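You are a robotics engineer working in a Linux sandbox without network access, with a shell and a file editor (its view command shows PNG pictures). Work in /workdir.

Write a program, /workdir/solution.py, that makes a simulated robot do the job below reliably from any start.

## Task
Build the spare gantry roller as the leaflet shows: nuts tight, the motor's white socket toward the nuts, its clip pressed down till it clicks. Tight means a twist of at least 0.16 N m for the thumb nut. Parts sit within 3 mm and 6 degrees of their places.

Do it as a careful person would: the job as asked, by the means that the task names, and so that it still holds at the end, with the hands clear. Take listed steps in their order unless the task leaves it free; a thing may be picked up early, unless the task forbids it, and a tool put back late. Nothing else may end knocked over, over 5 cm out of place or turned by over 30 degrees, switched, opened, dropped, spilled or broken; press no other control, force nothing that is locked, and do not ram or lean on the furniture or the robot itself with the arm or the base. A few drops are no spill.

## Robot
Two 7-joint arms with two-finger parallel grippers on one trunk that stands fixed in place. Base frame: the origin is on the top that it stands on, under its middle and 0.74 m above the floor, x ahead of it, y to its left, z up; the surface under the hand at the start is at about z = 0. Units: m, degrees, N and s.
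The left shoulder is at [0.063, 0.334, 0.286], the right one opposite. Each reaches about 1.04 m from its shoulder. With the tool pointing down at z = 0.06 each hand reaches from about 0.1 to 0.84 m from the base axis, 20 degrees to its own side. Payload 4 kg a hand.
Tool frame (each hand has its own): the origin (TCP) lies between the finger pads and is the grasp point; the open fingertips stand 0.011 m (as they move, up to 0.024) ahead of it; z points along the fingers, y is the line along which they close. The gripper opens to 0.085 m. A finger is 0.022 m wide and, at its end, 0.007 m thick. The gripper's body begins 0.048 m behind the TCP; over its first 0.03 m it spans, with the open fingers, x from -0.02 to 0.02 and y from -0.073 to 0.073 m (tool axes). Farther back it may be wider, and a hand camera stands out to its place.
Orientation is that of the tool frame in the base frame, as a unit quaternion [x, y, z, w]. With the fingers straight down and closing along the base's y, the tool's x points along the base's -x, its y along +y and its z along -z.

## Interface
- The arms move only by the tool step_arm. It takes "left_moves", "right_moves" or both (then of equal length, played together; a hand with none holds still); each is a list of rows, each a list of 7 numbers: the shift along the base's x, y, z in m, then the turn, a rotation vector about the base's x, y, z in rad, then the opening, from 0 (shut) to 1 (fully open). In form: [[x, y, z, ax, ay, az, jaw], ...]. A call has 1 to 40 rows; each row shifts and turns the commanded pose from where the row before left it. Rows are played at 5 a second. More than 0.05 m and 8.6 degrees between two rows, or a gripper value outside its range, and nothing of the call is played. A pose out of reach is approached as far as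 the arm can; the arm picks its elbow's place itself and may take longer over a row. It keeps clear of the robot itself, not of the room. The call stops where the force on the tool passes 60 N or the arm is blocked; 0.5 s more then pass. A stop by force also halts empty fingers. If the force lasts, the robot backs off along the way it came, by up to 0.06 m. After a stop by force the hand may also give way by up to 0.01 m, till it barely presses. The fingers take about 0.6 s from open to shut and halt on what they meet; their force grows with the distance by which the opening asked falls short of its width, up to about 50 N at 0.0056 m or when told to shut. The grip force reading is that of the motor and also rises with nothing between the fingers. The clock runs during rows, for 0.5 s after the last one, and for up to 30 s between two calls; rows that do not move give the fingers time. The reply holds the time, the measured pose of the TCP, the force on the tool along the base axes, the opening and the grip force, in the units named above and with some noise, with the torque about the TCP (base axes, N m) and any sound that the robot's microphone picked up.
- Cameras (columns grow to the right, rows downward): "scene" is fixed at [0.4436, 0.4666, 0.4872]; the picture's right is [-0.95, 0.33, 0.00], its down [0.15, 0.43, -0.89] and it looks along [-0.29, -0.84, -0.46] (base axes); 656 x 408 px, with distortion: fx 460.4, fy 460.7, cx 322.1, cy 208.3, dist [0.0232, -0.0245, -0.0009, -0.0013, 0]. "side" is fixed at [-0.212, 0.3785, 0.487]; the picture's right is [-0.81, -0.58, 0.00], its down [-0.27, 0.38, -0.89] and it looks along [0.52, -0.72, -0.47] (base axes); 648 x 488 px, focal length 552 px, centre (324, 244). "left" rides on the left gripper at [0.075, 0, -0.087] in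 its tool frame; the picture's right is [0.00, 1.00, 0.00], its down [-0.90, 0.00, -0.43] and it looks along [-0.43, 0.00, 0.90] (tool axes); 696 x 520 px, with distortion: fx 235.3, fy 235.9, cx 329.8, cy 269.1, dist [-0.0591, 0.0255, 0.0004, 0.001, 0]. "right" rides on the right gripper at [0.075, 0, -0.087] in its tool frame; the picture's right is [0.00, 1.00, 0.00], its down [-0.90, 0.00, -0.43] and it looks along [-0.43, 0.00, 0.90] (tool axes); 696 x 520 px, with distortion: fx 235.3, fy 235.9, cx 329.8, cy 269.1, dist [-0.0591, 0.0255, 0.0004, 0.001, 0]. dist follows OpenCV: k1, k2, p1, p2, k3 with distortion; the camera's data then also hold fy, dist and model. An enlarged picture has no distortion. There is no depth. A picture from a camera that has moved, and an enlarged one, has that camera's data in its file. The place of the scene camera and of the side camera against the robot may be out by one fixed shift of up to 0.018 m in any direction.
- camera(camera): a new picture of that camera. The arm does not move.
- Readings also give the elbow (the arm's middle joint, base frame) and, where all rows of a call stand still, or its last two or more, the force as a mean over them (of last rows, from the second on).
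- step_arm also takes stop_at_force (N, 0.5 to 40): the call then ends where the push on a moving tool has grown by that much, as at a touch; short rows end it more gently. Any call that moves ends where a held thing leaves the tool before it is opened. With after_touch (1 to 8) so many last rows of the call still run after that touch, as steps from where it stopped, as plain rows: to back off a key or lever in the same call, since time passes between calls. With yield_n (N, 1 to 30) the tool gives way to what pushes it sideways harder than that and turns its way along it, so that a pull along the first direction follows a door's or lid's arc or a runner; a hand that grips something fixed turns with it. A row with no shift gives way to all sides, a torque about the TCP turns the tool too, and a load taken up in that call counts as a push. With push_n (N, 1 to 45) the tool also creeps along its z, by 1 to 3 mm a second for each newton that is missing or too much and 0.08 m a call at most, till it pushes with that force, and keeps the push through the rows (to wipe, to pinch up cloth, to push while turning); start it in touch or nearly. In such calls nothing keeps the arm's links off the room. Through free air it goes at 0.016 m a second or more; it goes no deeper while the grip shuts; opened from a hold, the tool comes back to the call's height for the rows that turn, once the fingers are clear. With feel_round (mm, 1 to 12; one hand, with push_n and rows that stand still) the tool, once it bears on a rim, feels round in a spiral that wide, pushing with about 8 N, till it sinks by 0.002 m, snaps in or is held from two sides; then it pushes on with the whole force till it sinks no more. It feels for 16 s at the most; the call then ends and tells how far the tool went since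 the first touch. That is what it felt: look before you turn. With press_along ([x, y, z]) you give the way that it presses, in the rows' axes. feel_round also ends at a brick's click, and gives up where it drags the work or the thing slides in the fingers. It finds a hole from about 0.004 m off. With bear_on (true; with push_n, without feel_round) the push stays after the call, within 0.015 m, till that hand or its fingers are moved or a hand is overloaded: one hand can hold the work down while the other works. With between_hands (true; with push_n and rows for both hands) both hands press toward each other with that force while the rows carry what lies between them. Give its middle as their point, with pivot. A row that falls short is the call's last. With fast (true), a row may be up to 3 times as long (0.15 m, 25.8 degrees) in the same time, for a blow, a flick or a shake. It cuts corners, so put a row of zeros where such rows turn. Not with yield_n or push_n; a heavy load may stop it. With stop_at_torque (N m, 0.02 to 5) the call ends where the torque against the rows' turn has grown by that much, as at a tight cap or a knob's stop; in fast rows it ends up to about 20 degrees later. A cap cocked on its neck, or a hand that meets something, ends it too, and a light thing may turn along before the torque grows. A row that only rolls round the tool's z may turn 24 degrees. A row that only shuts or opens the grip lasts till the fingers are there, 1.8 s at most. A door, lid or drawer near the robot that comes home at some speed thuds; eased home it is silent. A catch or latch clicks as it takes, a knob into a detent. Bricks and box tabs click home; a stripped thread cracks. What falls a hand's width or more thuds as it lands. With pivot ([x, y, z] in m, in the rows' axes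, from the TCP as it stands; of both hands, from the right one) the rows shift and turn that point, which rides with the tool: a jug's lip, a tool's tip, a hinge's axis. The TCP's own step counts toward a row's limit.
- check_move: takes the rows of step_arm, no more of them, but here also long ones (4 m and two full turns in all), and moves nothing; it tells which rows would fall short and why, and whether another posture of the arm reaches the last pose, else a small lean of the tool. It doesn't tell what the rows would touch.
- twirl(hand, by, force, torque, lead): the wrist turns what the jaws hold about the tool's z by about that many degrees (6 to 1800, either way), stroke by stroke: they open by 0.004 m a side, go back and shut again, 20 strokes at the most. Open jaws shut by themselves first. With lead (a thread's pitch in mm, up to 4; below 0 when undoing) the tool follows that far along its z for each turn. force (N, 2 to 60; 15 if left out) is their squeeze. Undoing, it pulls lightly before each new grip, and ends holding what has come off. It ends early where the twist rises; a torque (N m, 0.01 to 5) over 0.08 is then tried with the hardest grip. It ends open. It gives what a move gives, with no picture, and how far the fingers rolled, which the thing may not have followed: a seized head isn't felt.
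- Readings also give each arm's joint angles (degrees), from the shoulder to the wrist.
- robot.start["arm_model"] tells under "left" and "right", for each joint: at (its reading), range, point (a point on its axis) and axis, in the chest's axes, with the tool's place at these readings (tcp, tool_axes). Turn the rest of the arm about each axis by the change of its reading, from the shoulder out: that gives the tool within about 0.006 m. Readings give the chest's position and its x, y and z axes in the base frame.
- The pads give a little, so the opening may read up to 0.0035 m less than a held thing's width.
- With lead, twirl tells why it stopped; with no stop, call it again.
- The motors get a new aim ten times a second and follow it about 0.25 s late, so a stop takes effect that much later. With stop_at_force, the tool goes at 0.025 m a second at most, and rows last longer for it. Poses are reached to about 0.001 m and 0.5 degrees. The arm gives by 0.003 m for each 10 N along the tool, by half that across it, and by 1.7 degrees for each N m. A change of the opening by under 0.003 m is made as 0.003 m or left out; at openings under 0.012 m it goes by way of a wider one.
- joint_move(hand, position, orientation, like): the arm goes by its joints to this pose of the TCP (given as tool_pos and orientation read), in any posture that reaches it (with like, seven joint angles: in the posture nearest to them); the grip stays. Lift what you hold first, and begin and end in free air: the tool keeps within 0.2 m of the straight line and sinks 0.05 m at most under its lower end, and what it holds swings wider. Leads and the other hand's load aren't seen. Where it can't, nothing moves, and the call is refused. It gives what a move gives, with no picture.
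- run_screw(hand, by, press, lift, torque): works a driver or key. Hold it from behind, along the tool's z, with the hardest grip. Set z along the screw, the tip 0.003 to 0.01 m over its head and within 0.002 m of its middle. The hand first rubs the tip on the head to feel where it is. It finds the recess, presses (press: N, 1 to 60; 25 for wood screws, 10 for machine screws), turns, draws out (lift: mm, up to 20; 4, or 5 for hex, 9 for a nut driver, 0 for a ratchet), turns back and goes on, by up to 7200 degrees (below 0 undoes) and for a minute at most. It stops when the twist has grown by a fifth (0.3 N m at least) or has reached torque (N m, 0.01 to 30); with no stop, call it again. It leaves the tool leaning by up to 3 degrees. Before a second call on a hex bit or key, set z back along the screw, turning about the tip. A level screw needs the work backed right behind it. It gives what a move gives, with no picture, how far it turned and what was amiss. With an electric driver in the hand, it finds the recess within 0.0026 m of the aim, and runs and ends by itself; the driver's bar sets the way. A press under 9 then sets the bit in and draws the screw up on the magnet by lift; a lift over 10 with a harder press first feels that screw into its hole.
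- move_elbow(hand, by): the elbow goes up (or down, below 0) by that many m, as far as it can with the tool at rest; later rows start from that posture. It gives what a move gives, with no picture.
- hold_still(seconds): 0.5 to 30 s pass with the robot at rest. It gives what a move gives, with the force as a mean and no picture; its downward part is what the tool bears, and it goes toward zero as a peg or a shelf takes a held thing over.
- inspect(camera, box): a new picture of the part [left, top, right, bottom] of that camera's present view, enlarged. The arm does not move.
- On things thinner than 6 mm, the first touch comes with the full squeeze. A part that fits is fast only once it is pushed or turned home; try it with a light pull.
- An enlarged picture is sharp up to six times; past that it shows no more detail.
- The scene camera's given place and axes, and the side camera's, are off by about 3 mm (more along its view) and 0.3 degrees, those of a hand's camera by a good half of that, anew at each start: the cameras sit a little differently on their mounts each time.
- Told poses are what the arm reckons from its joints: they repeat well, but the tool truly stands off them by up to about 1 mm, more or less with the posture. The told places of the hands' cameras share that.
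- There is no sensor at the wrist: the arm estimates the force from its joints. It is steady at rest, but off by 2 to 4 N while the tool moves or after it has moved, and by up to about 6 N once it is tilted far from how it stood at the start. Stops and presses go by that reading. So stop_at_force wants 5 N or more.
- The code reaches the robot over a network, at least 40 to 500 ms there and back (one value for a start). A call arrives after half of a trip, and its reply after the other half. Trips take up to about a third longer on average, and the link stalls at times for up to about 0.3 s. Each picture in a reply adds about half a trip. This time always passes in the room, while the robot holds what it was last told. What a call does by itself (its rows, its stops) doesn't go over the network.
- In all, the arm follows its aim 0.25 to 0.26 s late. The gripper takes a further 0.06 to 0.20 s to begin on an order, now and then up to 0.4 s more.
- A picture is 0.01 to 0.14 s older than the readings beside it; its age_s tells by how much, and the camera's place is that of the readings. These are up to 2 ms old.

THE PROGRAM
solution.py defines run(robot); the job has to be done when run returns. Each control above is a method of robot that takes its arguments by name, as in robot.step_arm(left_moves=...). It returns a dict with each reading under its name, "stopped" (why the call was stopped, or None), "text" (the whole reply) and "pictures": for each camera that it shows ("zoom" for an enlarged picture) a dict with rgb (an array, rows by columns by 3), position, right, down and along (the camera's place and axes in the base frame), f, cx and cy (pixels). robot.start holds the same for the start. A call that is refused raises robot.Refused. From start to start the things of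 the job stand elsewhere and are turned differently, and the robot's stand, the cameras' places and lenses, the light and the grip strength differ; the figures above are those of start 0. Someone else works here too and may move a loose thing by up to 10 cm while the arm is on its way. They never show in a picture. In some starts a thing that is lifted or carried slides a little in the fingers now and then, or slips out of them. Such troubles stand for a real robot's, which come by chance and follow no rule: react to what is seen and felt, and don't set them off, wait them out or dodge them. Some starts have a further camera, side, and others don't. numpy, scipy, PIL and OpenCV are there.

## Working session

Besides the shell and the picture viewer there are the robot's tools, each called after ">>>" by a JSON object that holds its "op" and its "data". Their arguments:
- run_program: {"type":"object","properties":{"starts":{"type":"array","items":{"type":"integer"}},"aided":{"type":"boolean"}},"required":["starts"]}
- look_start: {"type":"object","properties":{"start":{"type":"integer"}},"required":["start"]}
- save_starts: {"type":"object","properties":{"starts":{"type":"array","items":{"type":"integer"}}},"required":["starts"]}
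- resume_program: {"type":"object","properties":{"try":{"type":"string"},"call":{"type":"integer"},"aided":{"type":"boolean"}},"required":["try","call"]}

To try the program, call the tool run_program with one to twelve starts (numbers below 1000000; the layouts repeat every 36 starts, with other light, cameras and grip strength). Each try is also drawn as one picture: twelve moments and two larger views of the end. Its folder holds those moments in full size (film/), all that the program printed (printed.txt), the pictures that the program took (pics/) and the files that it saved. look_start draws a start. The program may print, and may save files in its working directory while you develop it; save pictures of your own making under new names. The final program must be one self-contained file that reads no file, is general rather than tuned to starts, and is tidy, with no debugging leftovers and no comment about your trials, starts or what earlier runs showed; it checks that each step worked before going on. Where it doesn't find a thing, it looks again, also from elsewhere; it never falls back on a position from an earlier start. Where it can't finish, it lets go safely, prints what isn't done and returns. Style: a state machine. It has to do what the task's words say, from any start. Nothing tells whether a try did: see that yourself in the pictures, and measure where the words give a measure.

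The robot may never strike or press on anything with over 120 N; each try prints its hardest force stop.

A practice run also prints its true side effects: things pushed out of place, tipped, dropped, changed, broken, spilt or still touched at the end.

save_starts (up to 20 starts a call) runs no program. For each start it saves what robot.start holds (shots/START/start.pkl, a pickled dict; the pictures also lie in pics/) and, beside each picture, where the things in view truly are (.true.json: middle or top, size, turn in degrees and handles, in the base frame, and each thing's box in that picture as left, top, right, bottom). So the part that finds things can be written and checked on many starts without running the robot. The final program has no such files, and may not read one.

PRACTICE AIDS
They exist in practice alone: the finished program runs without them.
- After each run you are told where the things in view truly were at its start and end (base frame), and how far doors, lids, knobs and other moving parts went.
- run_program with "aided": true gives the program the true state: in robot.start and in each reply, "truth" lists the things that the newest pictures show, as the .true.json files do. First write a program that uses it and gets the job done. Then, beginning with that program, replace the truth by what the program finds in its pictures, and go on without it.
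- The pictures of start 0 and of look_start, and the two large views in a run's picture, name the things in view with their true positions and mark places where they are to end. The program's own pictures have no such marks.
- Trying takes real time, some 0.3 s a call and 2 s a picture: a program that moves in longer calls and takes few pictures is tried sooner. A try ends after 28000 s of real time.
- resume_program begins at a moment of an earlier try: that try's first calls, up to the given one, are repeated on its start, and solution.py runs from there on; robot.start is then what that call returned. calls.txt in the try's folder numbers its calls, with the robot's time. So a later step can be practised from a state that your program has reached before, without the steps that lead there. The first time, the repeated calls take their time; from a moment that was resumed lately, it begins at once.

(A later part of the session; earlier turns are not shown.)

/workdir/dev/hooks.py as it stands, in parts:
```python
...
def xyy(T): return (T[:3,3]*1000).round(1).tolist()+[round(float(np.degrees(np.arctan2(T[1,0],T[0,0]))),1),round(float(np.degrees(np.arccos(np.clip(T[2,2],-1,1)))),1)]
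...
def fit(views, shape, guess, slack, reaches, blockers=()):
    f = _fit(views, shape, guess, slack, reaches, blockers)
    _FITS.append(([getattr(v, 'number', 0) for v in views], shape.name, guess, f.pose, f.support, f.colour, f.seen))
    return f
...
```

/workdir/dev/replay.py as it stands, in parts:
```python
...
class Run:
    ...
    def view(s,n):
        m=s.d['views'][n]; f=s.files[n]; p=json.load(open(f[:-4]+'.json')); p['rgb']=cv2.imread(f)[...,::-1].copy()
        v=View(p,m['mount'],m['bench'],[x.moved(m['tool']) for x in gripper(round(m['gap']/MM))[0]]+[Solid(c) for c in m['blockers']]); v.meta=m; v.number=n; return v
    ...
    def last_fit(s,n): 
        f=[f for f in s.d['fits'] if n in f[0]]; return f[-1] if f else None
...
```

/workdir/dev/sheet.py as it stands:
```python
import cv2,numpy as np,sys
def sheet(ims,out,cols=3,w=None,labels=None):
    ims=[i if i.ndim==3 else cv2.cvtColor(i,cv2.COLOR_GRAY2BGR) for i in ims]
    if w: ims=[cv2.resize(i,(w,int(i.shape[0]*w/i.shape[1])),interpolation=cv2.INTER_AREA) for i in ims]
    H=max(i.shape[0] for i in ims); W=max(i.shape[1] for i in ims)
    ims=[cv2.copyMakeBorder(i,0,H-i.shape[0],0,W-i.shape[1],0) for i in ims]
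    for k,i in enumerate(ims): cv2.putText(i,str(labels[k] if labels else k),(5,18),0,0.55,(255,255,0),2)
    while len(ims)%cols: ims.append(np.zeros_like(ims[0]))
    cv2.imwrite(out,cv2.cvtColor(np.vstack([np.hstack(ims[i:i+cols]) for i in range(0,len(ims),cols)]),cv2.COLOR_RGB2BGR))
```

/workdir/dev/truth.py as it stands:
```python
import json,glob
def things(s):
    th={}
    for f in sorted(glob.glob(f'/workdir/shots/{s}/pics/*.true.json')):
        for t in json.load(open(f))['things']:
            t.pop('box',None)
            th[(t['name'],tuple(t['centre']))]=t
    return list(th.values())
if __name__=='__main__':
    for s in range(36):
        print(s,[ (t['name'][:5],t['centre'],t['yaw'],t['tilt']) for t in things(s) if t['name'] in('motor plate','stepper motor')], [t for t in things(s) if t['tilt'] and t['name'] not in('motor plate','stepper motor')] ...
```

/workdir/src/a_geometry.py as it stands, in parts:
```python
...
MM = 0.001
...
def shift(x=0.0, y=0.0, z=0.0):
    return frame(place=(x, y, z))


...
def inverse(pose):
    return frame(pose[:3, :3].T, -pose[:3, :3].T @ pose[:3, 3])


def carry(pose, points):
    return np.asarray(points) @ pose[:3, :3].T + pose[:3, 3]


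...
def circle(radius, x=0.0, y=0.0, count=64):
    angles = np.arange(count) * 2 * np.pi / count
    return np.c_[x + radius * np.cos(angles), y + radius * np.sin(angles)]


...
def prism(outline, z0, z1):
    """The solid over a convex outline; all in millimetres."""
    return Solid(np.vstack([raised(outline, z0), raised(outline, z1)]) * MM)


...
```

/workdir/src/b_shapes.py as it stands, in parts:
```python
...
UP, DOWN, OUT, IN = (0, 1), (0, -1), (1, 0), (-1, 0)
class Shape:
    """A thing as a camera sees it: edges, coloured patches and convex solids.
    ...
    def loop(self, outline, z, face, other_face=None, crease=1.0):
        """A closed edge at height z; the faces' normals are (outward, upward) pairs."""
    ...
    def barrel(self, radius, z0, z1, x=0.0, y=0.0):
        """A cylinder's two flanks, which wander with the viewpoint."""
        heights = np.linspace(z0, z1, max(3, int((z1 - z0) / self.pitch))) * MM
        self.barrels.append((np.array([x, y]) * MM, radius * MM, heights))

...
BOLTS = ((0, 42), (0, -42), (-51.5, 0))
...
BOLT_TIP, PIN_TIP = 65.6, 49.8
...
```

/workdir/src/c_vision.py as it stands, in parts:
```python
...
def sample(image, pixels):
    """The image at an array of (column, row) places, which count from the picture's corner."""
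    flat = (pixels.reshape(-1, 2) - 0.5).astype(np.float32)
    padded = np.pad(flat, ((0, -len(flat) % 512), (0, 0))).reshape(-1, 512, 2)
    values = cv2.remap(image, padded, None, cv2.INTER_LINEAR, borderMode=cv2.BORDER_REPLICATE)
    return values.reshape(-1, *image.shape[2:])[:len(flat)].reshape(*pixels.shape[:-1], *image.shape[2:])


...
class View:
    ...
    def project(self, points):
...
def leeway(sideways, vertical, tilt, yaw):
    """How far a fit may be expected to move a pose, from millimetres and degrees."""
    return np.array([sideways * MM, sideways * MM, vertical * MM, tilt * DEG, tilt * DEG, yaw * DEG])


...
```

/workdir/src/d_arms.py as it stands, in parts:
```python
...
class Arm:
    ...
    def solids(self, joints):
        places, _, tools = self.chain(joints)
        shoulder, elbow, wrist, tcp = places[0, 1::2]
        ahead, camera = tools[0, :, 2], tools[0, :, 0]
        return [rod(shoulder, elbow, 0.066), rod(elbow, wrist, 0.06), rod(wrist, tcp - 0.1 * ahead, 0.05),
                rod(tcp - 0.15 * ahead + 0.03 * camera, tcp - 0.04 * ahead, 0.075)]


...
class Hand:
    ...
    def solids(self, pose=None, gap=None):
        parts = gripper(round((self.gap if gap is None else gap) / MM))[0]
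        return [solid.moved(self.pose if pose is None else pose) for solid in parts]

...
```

View /workdir/runs/012_start3/film.png

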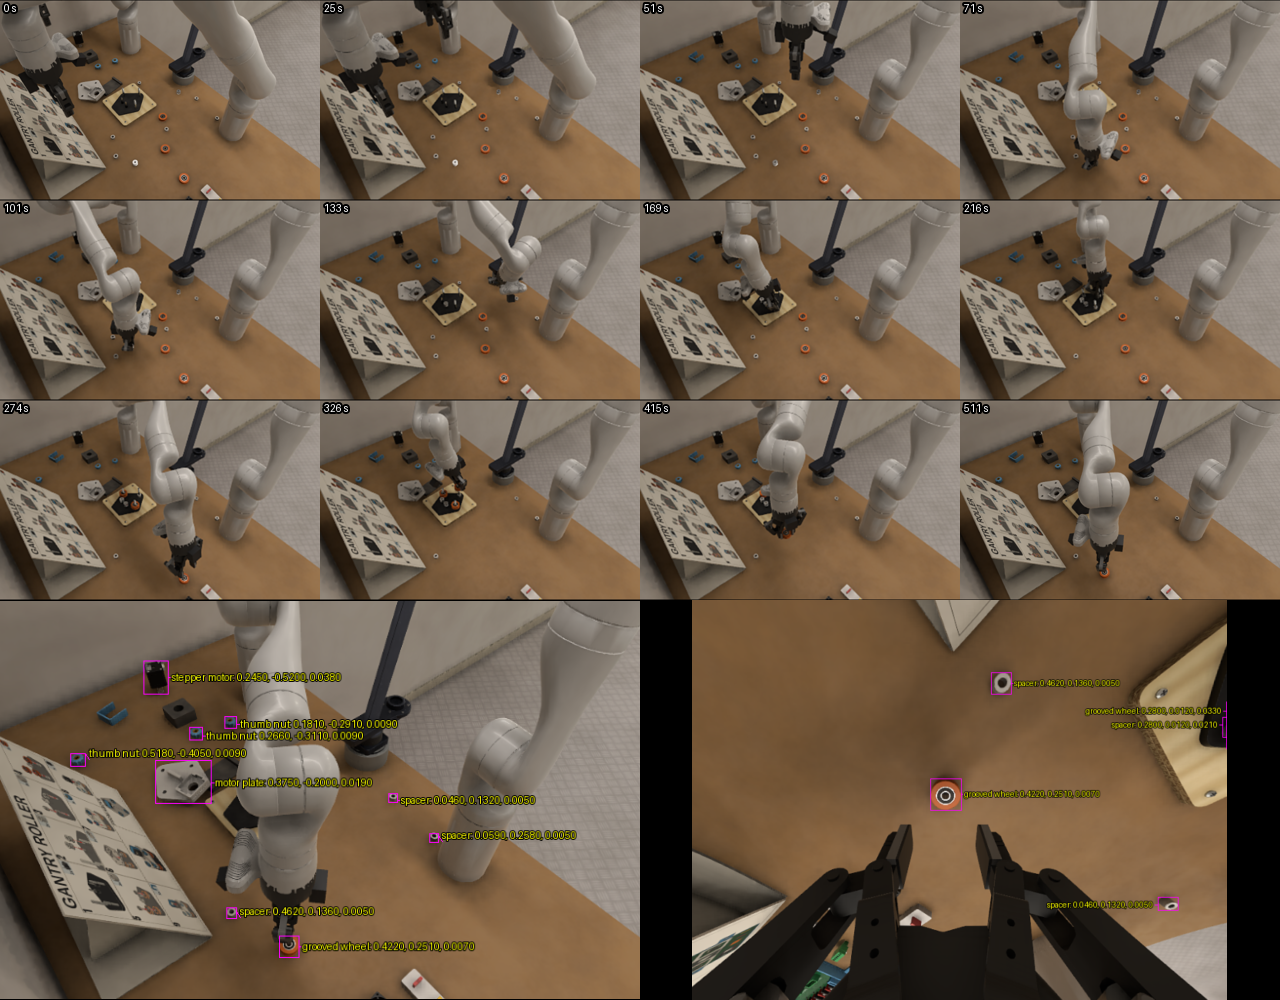

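```bash
cd /workdir && grep -B0 -A1 "'stop_at_force': 6" runs/012_start3/log.txt | grep '^#' | sed -e 's/cpu[0-9.]* step_arm right//' -e "s/{'push_n.*jaw0.0/FEEL/" -e "s/{'stop_at_force': 6}//" -e 's/gap.*q\[/q[/' -e 's/STOP.*//' | cut -c1-220; grep -n 'fell short' -B3 runs/012_start3/log.txt | cut -c1-300
```

```text
#47 t113.2   17rows d[ -0.4  -0.4 -55.4] jaw0.0 -> [307.8 -15.1  57.2] F[-1.6, -0.8, 2.9] q[ 52  34   0 114   0  32  54] 
#59 t141.3   18rows d[  0.4  -2.8 -55.3] jaw0.0 -> [308.3 -38.8  60.1] F[-0.7, 0.0, 2.8] q[ 31  63 -57  92  52  89 -14] 
#71 t167.5   20rows d[  0.8  -0.2 -70.8] jaw0.0 -> [282.9  13.8  45. ] F[0.2, -0.6, 3.7] q[ 45  39   0 111 -25  38 -55] 
#83 t192.3   20rows d[ -0.4   0.2 -70. ] jaw0.0 -> [281.4 -70.   42. ] F[-0.5, -0.2, 2.6] q[  66   33   23  127  -30   25 -139] 
#95 t216.2   20rows d[ -0.   -1.7 -69.6] jaw0.0 -> [230.  -29.7  42.4] F[-0.5, -1.4, 6.1] q[  61   32    2  126   -2   22 -148]
#108 t239.8   18rows d[ -0.1  -0.3 -60. ] jaw0.0 -> [281.   13.8  51.6] F[-1.4, 0.7, 3.8] q[  59   35    2  114   -2   30 -130] 
#120 t264.7   18rows d[  0.3   0.4 -59.8] jaw0.0 -> [282.  -69.   51.4] F[-1.6, -1.6, 2.6] q[  51   31    1  125   -1   25 -154]
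#132 t290.9   18rows d[ -1.3   2.4 -59.1] jaw0.0 -> [228.5 -26.   91.4] F[0.2, -1.0, 0.9] q[ 54  24   7 129 -39  28 -72] 
#133 t303.1  FEEL -> [226.8 -26.6  53.4] F[-0.1, 0.3, 2.1] q[ 47  30  -2 132 -50  17 -62] | the right tool went since the first touch: [-0.0014, -0.0003, 0.0002] 
#138 t310.5   18rows d[ -2.2   1.6 -59.2] jaw0.0 -> [228.4 -27.1  92.7] F[-0.2, -0.5, 2.8] q[ 50  27   4 122 -28  38 -53] 
#139 t318.4  FEEL -> [226.5 -27.1  53.3] F[0.3, 0.0, 3.8] q[ 48  32   0 125 -32  29 -48] | the right tool went since the first touch: [-0.0022, -0.0001, -0.0394] 
#144 t325.7   18rows d[ -2.7   0.2 -59.7] jaw0.0 -> [227.5 -28.1  92.7] F[-0.2, -1.0, 4.0] q[ 50  30  -1 115 -16  46 -38] 
#145 t333.5  FEEL -> [226.  -29.   53.3] F[-0.8, -1.7, 4.8] q[ 49  35  -2 117 -17  38 -36] | the right tool went since the first touch: [-0.0018, -0.001, -0.0394] 
#149 t346.8   20rows d[ -0.8   1.6 -75.3] jaw0.0 -> [380.1 254.1  29.6] F[-1.2, 0.1, 3.3] q[ 55  66   2  48 -18  69 -77] 
#160 t369.5   18rows d[ -0.7   0.6 -59.9] jaw0.0 -> [229.8 -27.9  90.8] F[0.5, -1.5, 3.7] q[ 62  25   1 123   1  32 -77] 
#161 t375.2  FEEL -> [227.4 -29.   51.2] F[-0.3, 0.6, 2.5] q[ 63  31   2 125   1  24 -77] | the right tool went since the first touch: [-0.0022, -0.0013, -0.0394] 
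#166 t383.1   18rows d[ -0.5   0.5 -59.3] jaw0.0 -> [229.8 -27.6  90.8] F[-0.4, -1.5, 2.5] q[  64   26    2  122    2   33 -108] 
#167 t391.2  FEEL -> [227.3 -27.8  51.3] F[-1.3, -0.4, 2.5] q[  65   31    3  124    2   25 -109] | the right tool went since the first touch: [-0.0024, -0.0003, -0.0394] 
#172 t399.0   18rows d[ -0.3   0.7 -59.2] jaw0.0 -> [230.1 -27.3  90.5] F[-0.2, -1.9, 3.0] q[  64   26    2  121    1   35 -137] 
#173 t407.0  FEEL -> [228.  -27.1  51.1] F[0.9, -1.1, 3.4] q[  64   32    3  123    0   27 -137] | the right tool went since the first touch: [-0.0024, 0.0001, -0.0394] 
#178 t421.7   20rows d[  1.1   0.2 -75. ] jaw0.0 -> [362.  192.8  26.8] F[-0.5, -0.7, 6.5] q[  78   62   40   67  -38   66 -142]
#189 t442.3   18rows d[ -0.7   0.5 -59.4] jaw0.0 -> [229.4 -28.3  90.9] F[0.6, -0.6, 3.8] q[  62   25    2  123    0   31 -135] 
#190 t448.3  FEEL -> [227.7 -27.8  51.3] F[-1.8, -1.3, 3.0] q[  63   30    2  126   -1   23 -135] | the right tool went since the first touch: [-0.0018, 0.0, -0.0394] 
#195 t456.2   18rows d[ -0.8   0.  -59.1] jaw0.0 -> [229.2 -28.7  90.7] F[0.8, -1.7, 2.4] q[  62   25    0  124    2   31 -108] 
#196 t464.1  FEEL -> [227.2 -28.5  51.1] F[-1.8, -0.8, 2.1] q[  62   30    1  126    2   23 -108] | the right tool went since the first touch: [-0.0023, 0.0001, -0.0395] 
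#201 t472.4   18rows d[ -1.1   0.5 -59.4] jaw0.0 -> [229.1 -27.8  90.8] F[0.2, 0.1, 1.7] q[ 63  25   1 124   3  30 -79] 
#202 t480.0  FEEL -> [226.5 -29.   51.2] F[-0.6, 0.7, 3.2] q[ 63  30   1 126   2  22 -79] | the right tool went since the first touch: [-0.0028, -0.0013, -0.0395] 
#206 t494.7   20rows d[ -0.6   1.  -74.9] jaw0.0 -> [420.  254.4  27.6] F[-1.1, -1.7, 5.9] q[ 60  67   2  44   0  68 -74]
#210 t507.4   20rows d[ -0.1   1.2 -74.9] jaw0.0 -> [420.4 254.1  27.7] F[-0.4, -0.9, 3.7] q[  60   68    2   41    0   71 -104] 
419-held wheel [ 0.   0.  -0.1  0.2 -0.5  0. ] sup0.75 col1.00 seen0.94 loose sup0.76
420-== insert
421-#206 t494.7 cpu0.3 step_arm right {'stop_at_force': 6} 20rows d[ -0.6   1.  -74.9] jaw0.0 -> [420.  254.4  27.6] F[-1.1, -1.7, 5.9] gap32.8 gf36 q[ 60  67   2  44   0  68 -74]
422:TROUBLE in insert : the right arm fell short
```

```bash
cd /workdir && cat dev/replay.py; sed -n 1,12p runs/012_start3/log.txt | cut -c1-250; head -5 runs/012_start3/calls.txt; tail -2 runs/012_start3/calls.txt; ls runs/012_start3 | head -80 | tr '\n' ' '
```

```text
from lib import *
import json, os
SH={s.name:s for s in (JIG,LEAFLET,*STOCK)}
class Run:
    def __init__(s,name):
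        s.dir=sorted(glob.glob(f'/workdir/runs/{name}*'))[0]; s.d=pickle.load(open(s.dir+'/dump.pkl','rb')); s.start=int(s.dir.split('start')[-1].split('_')[0])
        files=[f for f in sorted(glob.glob(s.dir+'/pics/*.png'),key=lambda f:int(os.path.basename(f).split('_')[0])) if not os.path.basename(f).startswith('000')]
        s.files=dict(zip(sorted(s.d['views']),files[-len(s.d['views']):]))
    def view(s,n):
        m=s.d['views'][n]; f=s.files[n]; p=json.load(open(f[:-4]+'.json')); p['rgb']=cv2.imread(f)[...,::-1].copy()
        v=View(p,m['mount'],m['bench'],[x.moved(m['tool']) for x in gripper(round(m['gap']/MM))[0]]+[Solid(c) for c in m['blockers']]); v.meta=m; v.number=n; return v
    def room(s,n=None):
        r=Room(); r.jig=s.d['jig']; r.furniture=[Solid(c) for c in s.d['furniture']]; r.walls=[Solid(c) for c in s.d['walls']]
        r.clutter=None if s.d['clutter'] is None else cKDTree(s.d['clutter'])
        r.parts=[Part(SH[a],b,c,d) for a,b,c,d in s.d['parts']] if n is None else [Part(SH[a],b,1,d) for a,b,d in s.d['views'][n]['parts']]
        return r
    def last_fit(s,n): 
        f=[f for f in s.d['fits'] if n in f[0]]; return f[-1] if f else None
    def show(s,ns,out='view/a.png',cols=4,w=490):
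        ims=[]
        for n in ns:
            f=s.last_fit(n); ims.append(over(s.view(n),[(SH[f[1]],f[3])] if f else []))
        sheet(ims,out,cols,w=w,labels=list(ns))
if __name__=='__main__':
    r=Run(sys.argv[1]); ns=[int(a) for a in sys.argv[2:]] or sorted(r.files); r.show(ns,cols=min(len(ns),3 if len(ns)<10 else 5),w=660 if len(ns)<10 else 396)
== orient
== survey
#1 t5.7 cpu-0.0 joint_move right  -> [269.8 -37.7 199.9] F[0.9, -1.6, 1.6] gap85.3 gf0 q[ 53  15  -1 111   0  54 146] off1
#2 t6.9 cpu0.0 hold_still 
#3 t6.9 cpu0.0 inspect right
#4 t11.4 cpu0.2 joint_move right  -> [269.9 -37.6 170.2] F[-1.4, -1.4, 1.7] gap85.3 gf0 q[ 54  17   0 114   0  49  87] off0
#5 t12.7 cpu0.0 hold_still 
#6 t12.7 cpu0.0 inspect right
#7 t17.2 cpu0.2 joint_move right  -> [270.5 -37.6 199.9] F[0.4, 0.5, 0.6] gap85.3 gf0 q[ 55  14   2 111  -1  54  27] off2
#8 t18.5 cpu0.0 hold_still 
#9 t18.5 cpu0.0 inspect right
mount [ 2.1 -0.9  4.4 -0.1 -0.2 -0.1] jig [282.0, -28.2, 0.0, 0.2, 0.1]
1 5.7 s joint_move
2 6.9 s hold_still
3 7.2 s inspect
4 11.4 s joint_move
5 12.7 s hold_still
211 508.7 s step_arm
212 510.9 s step_arm
calls.txt cp_105_aim.z cp_111_choose.z cp_117_aim.z cp_123_choose.z cp_129_aim.z cp_135_aim.z cp_141_aim.z cp_147_aim.z cp_151_choose.z cp_157_aim.z cp_163_aim.z cp_169_aim.z cp_176_aim.z cp_180_choose.z cp_186_aim.z cp_192_aim.z cp_198_aim.z cp_204_aim.z cp_208_aim.z cp_24_choose.z cp_31_choose.z cp_31_seek.z cp_36_choose.z cp_44_aim.z cp_50_choose.z cp_56_aim.z cp_62_choose.z cp_68_aim.z cp_74_choose.z cp_80_aim.z cp_86_choose.z cp_92_aim.z cp_98_choose.z dump.pkl film film.png log.txt pics printed.txt solution.py 
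```

```bash
cd /workdir && grep -A4 '^== aim' runs/012_start3/log.txt | grep inspect | awk '{print $1}' | tr '\n' ' '; cd dev && python replay.py 012 123 125 130 131 158 159 2>&1 | tail -3; ls ../view view 2>/dev/null | head
```

```text
#45 #46 #57 #58 #69 #70 #81 #82 #93 #94 #106 #107 #118 #119 #130 #131 #136 #137 #142 #143 #148 #158 #159 #164 #165 #170 #171 #177 #187 #188 #193 #194 #199 #200 #205 #209 ../view:
a.png
b.png
c.png
leaf.png
sc0.png
sc1.png
sc2.png
sc3.png
```

View /workdir/view/a.png

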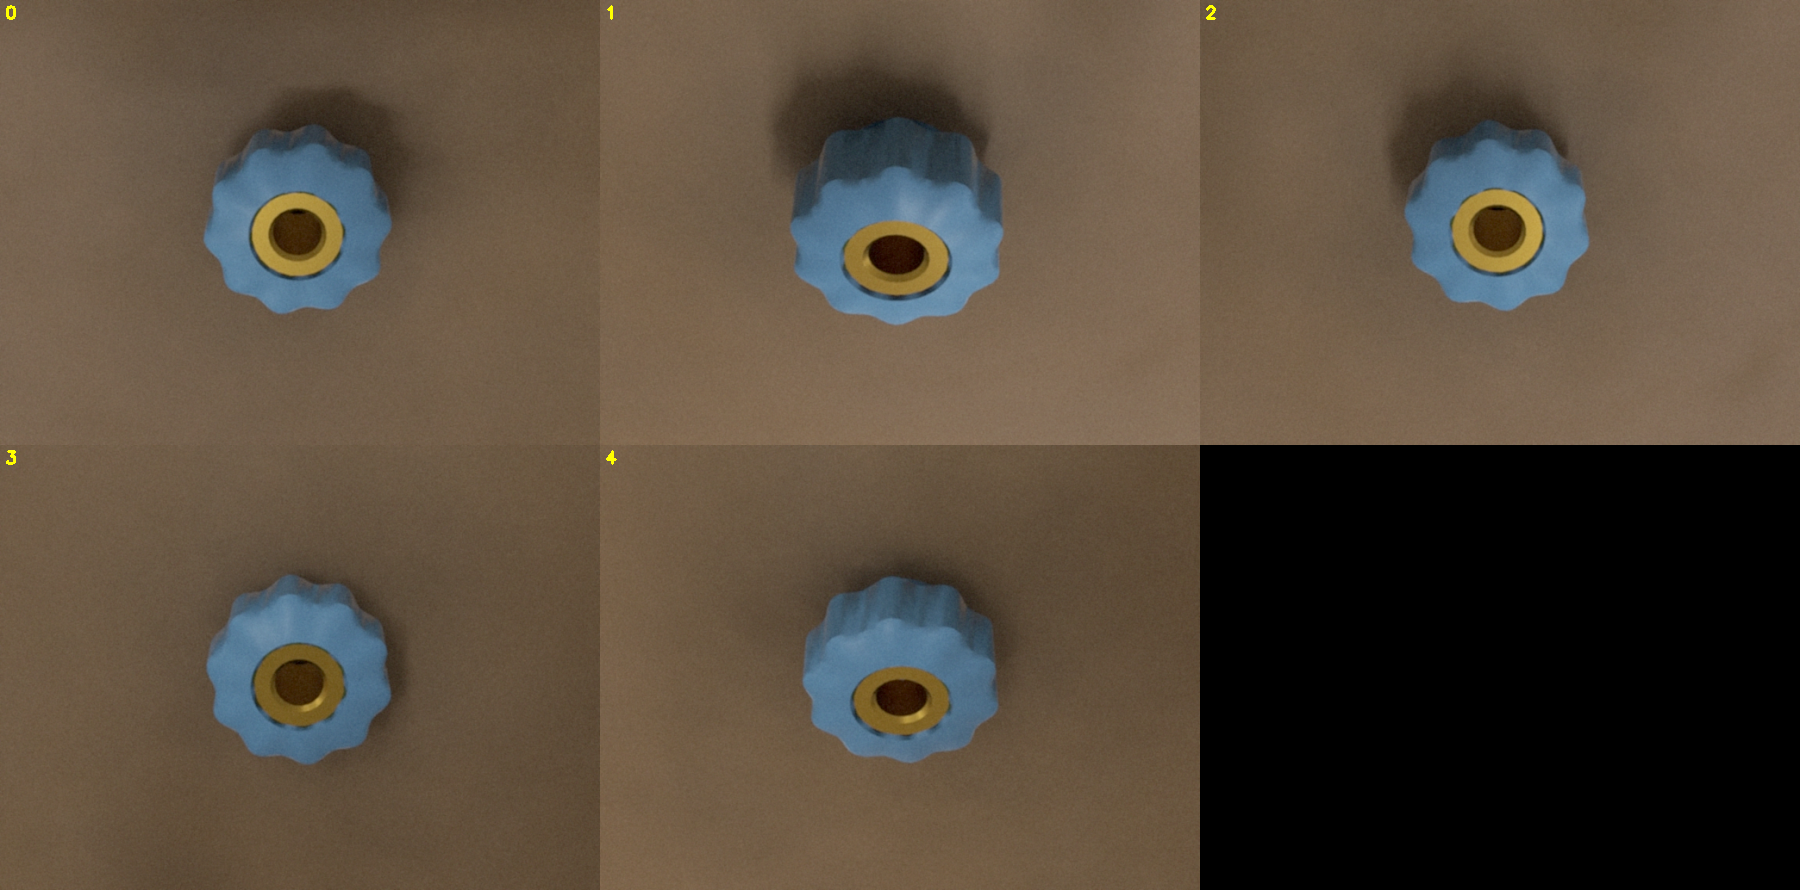

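```bash
cd /workdir && rm -rf dev/view; cat dev/lib.py; python dev/replay.py 012 131 158 159 171 188 200
```

```text
"""loads src/*.py into one namespace for offline work"""
import glob, pickle, sys, time
sys.path.insert(0,'/workdir/dev')
for _f in sorted(glob.glob('/workdir/src/[a-z]_*.py')):
    exec(compile(open(_f).read(),_f,'exec'))
from sheet import sheet
from truth import things
np.set_printoptions(precision=4, suppress=True, linewidth=200)
def start(s): return pickle.load(open(f'/workdir/shots/{s}/start.pkl','rb'))
def xyy(T): return (T[:3,3]*1000).round(1).tolist()+[round(float(np.degrees(np.arctan2(T[1,0],T[0,0]))),1),round(float(np.degrees(np.arccos(np.clip(T[2,2],-1,1)))),1)]
def over(view,items,scale=1,crop=None,gamma=0.75):
    im=cv2.resize((255*(view.rgb/255)**gamma).astype(np.uint8),None,fx=scale,fy=scale,interpolation=cv2.INTER_CUBIC)
    allp=[]
    for it in items:
        shape,pose=it[:2]; P,T,w=shape.edges(pose,view.eye,view.blockers+list(it[2] if len(it)>2 else []))
        uv=view.project(carry(pose,P))*scale; allp.append(uv)
        for (u,v),k in zip(uv,w):
            if 0<=u<im.shape[1] and 0<=v<im.shape[0]: im[int(v),int(u)]=(0,255,0) if k>.9 else (255,0,255); im[int(v),max(int(u)-1,0)]=im[int(v),int(u)]
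    if crop is not None:
        uv=np.vstack(allp); a=np.maximum(uv.min(0)-crop,0).astype(int); b=(uv.max(0)+crop).astype(int); im=im[a[1]:b[1],a[0]:b[0]].copy()
    return im
def wire(view,solids,im=None,col=(0,255,0),scale=1):
    if im is None: im=cv2.resize((255*(view.rgb/255)**0.75).astype(np.uint8),None,fx=scale,fy=scale)
    for s in solids:
        C=s.corners; on=abs(C@s.planes[:,:3].T+s.planes[:,3])<2e-5
        for i in range(len(C)):
            for j in range(i):
                if (on[i]&on[j]).sum()>=2:
                    P=C[i]+np.linspace(0,1,30)[:,None]*(C[j]-C[i]); P=P[(P-view.eye)@view.pose[:3,2]>0.02]
                    if len(P)>1: cv2.polylines(im,[np.clip(view.project(P)*scale,-5e3,5e3).astype(np.int32)],False,col,1)
    return im
```

View /workdir/view/a.png

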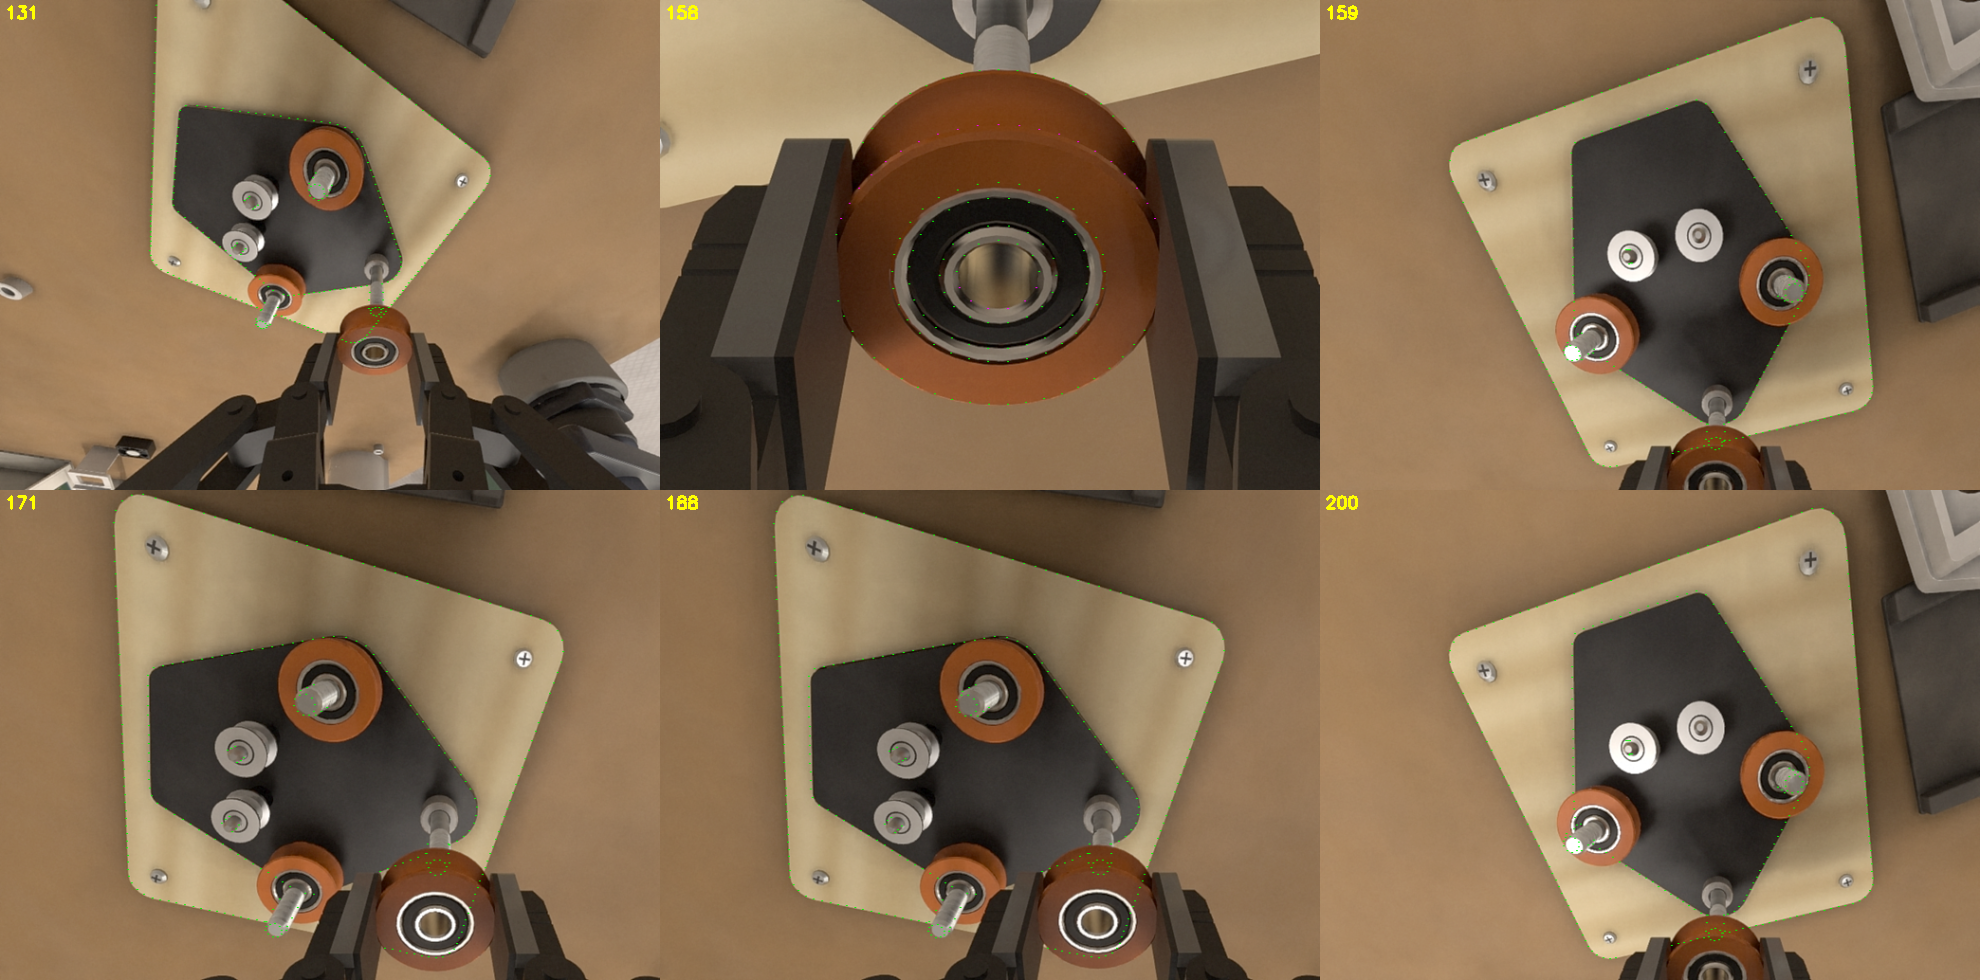

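```bash
cd /workdir && cat > dev/t7.py <<'X'
from replay import *
r=Run(sys.argv[1])
tip=Shape('tip',0.8); tip.loop(circle(3),BOLT_TIP,UP); tip.barrel(4,46,63); tip.solids.append(prism(circle(4,0,0,8),15,BOLT_TIP))
ims=[]
for n in sorted(r.files):
    f=r.last_fit(n)
    if not f or f[1]!='jig': continue
    v=r.view(n); J=f[3]; out=[]
    for x,y in BOLTS:
        g=J@shift(x*MM,y*MM); ff=fit([v],tip,g,leeway(2,0.01,0.01,0.01),(1.5,1,0.6,0.4))
        d=(inverse(g)@ff.pose)[:2,3]*1000; out.append('%5.1f %5.1f (%.2f)'%(*d,ff.support))
    print(n,' | '.join(out),' eye',(carry(inverse(J),v.eye)*1000).round(), 'J',xyy(J))
X
python dev/t7.py 012
```

```text
3   0.3   0.1 (0.67) |   0.5  -0.1 (0.69) |   0.0   0.1 (0.96)  eye [-80. -32. 285.] J [280.8, -30.0, 4.4, 0.2, 0.3]
6   0.3  -0.1 (0.76) |   0.3  -0.0 (0.58) |   0.0  -0.1 (0.88)  eye [-67.  40. 255.] J [279.9, -27.6, 4.1, 0.2, 0.4]
9  -0.0  -0.1 (0.95) |   0.0   0.1 (0.69) |  -0.0  -0.1 (0.86)  eye [  4.  65. 284.] J [281.1, -26.5, 4.1, 0.2, 0.4]
46   0.0  -0.2 (0.93) |   0.0   0.0 (0.00) |   0.0  -0.1 (0.67)  eye [  9.  86. 195.] J [282.4, -28.3, 0.1, 0.2, 0.1]
58   0.2   0.1 (0.81) |   0.4   0.3 (0.78) |   0.3   0.2 (0.73)  eye [ 27. 100. 149.] J [283.3, -30.5, 0.8, -0.0, 0.1]
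70  -0.1   0.0 (0.78) |   0.3  -0.1 (0.75) |   0.3  -0.1 (0.79)  eye [ 82.  -6. 176.] J [280.6, -28.1, -0.1, 0.2, 0.1]
82   0.0   0.0 (0.00) |   0.0   0.1 (0.81) |   0.3   0.1 (0.73)  eye [ -37. -105.  196.] J [280.8, -27.5, 0.2, 0.3, 0.1]
94   0.2  -0.1 (0.89) |   0.0  -0.1 (0.76) |   0.2  -0.3 (0.83)  eye [-52. -73. 195.] J [281.1, -28.2, 0.7, 0.3, 0.2]
107  -0.1  -0.8 (0.19) |   0.0  -0.7 (0.96) |  -0.1  -0.9 (0.86)  eye [ 19. -29. 195.] J [281.3, -28.5, -0.2, 0.2, 0.1]
119   0.4  -0.2 (0.79) |   0.0  -0.3 (0.30) |   0.2  -0.5 (0.82)  eye [ -20. -112.  195.] J [281.3, -28.1, 0.1, 0.3, 0.1]
131  -0.0  -0.1 (0.73) |   0.1  -0.6 (0.77) |  -0.4   0.7 (0.36)  eye [ -4. -81. 174.] J [280.8, -27.5, 0.6, 0.1, 0.1]
137   0.1  -0.1 (0.33) |  -0.1  -0.6 (0.59) |  -1.2  -0.6 (0.38)  eye [ 30. -48. 174.] J [280.6, -28.0, 0.6, 0.2, 0.2]
143  -0.3  -0.4 (0.65) |   0.6  -0.2 (0.67) |   1.5  -0.7 (0.46)  eye [ 44.  -2. 174.] J [280.8, -28.6, 0.1, 0.3, 0.1]
159  -0.1  -0.2 (0.62) |   0.3  -0.2 (0.60) |   0.3  -0.4 (0.14)  eye [ 21. -20. 194.] J [281.2, -28.4, -0.0, 0.2, 0.2]
165  -0.6  -0.4 (0.73) |  -0.1   0.5 (0.43) |  -0.1  -0.8 (0.13)  eye [  1. -53. 194.] J [281.1, -28.4, 0.4, 0.2, 0.2]
171  -0.6  -0.5 (0.80) |  -0.6  -0.6 (0.58) |   0.3  -0.5 (0.19)  eye [-33. -71. 194.] J [281.0, -28.0, 0.5, 0.2, 0.2]
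188  -1.0  -0.4 (0.78) |  -0.7  -0.5 (0.65) |   0.3  -1.1 (0.17)  eye [-32. -71. 194.] J [280.9, -28.0, 0.5, 0.2, 0.2]
194  -0.9  -0.5 (0.74) |  -0.7   0.3 (0.40) |   0.1  -1.5 (0.22)  eye [  0. -53. 195.] J [281.0, -28.6, 0.4, 0.2, 0.1]
200  -0.8  -0.7 (0.60) |  -0.3  -0.8 (0.62) |   1.3  -1.4 (0.23)  eye [ 21. -20. 194.] J [281.4, -28.4, 0.1, 0.2, 0.2]
```

```bash
cd /workdir && cat > dev/t8.py <<'X'
from replay import *
r=Run('012')
def ortho(n,z,J,c=(0,0),half=0.09,g=0.00015):
    v=r.view(n); xs=np.arange(-half,half,g)
    P=np.stack(np.broadcast_arrays(xs[::-1,None]+c[0],xs[None,::-1]+c[1],z),-1)
    return sample(v.rgb,v.project(carry(J,P)))
J=r.d['jig']
a,b=ortho(159,0.012,J,g=0.0002),ortho(200,0.012,J,g=0.0002)
d=np.clip(128+2*(a.astype(int)-b),0,255).astype(np.uint8)
a2,b2=ortho(171,0.012,J,g=0.0002),ortho(188,0.012,J,g=0.0002)
d2=np.clip(128+2*(a2.astype(int)-b2),0,255).astype(np.uint8)
sheet([d,d2],'view/a.png',2,w=900)
X
python dev/t8.py
```

```text
(no output)
```

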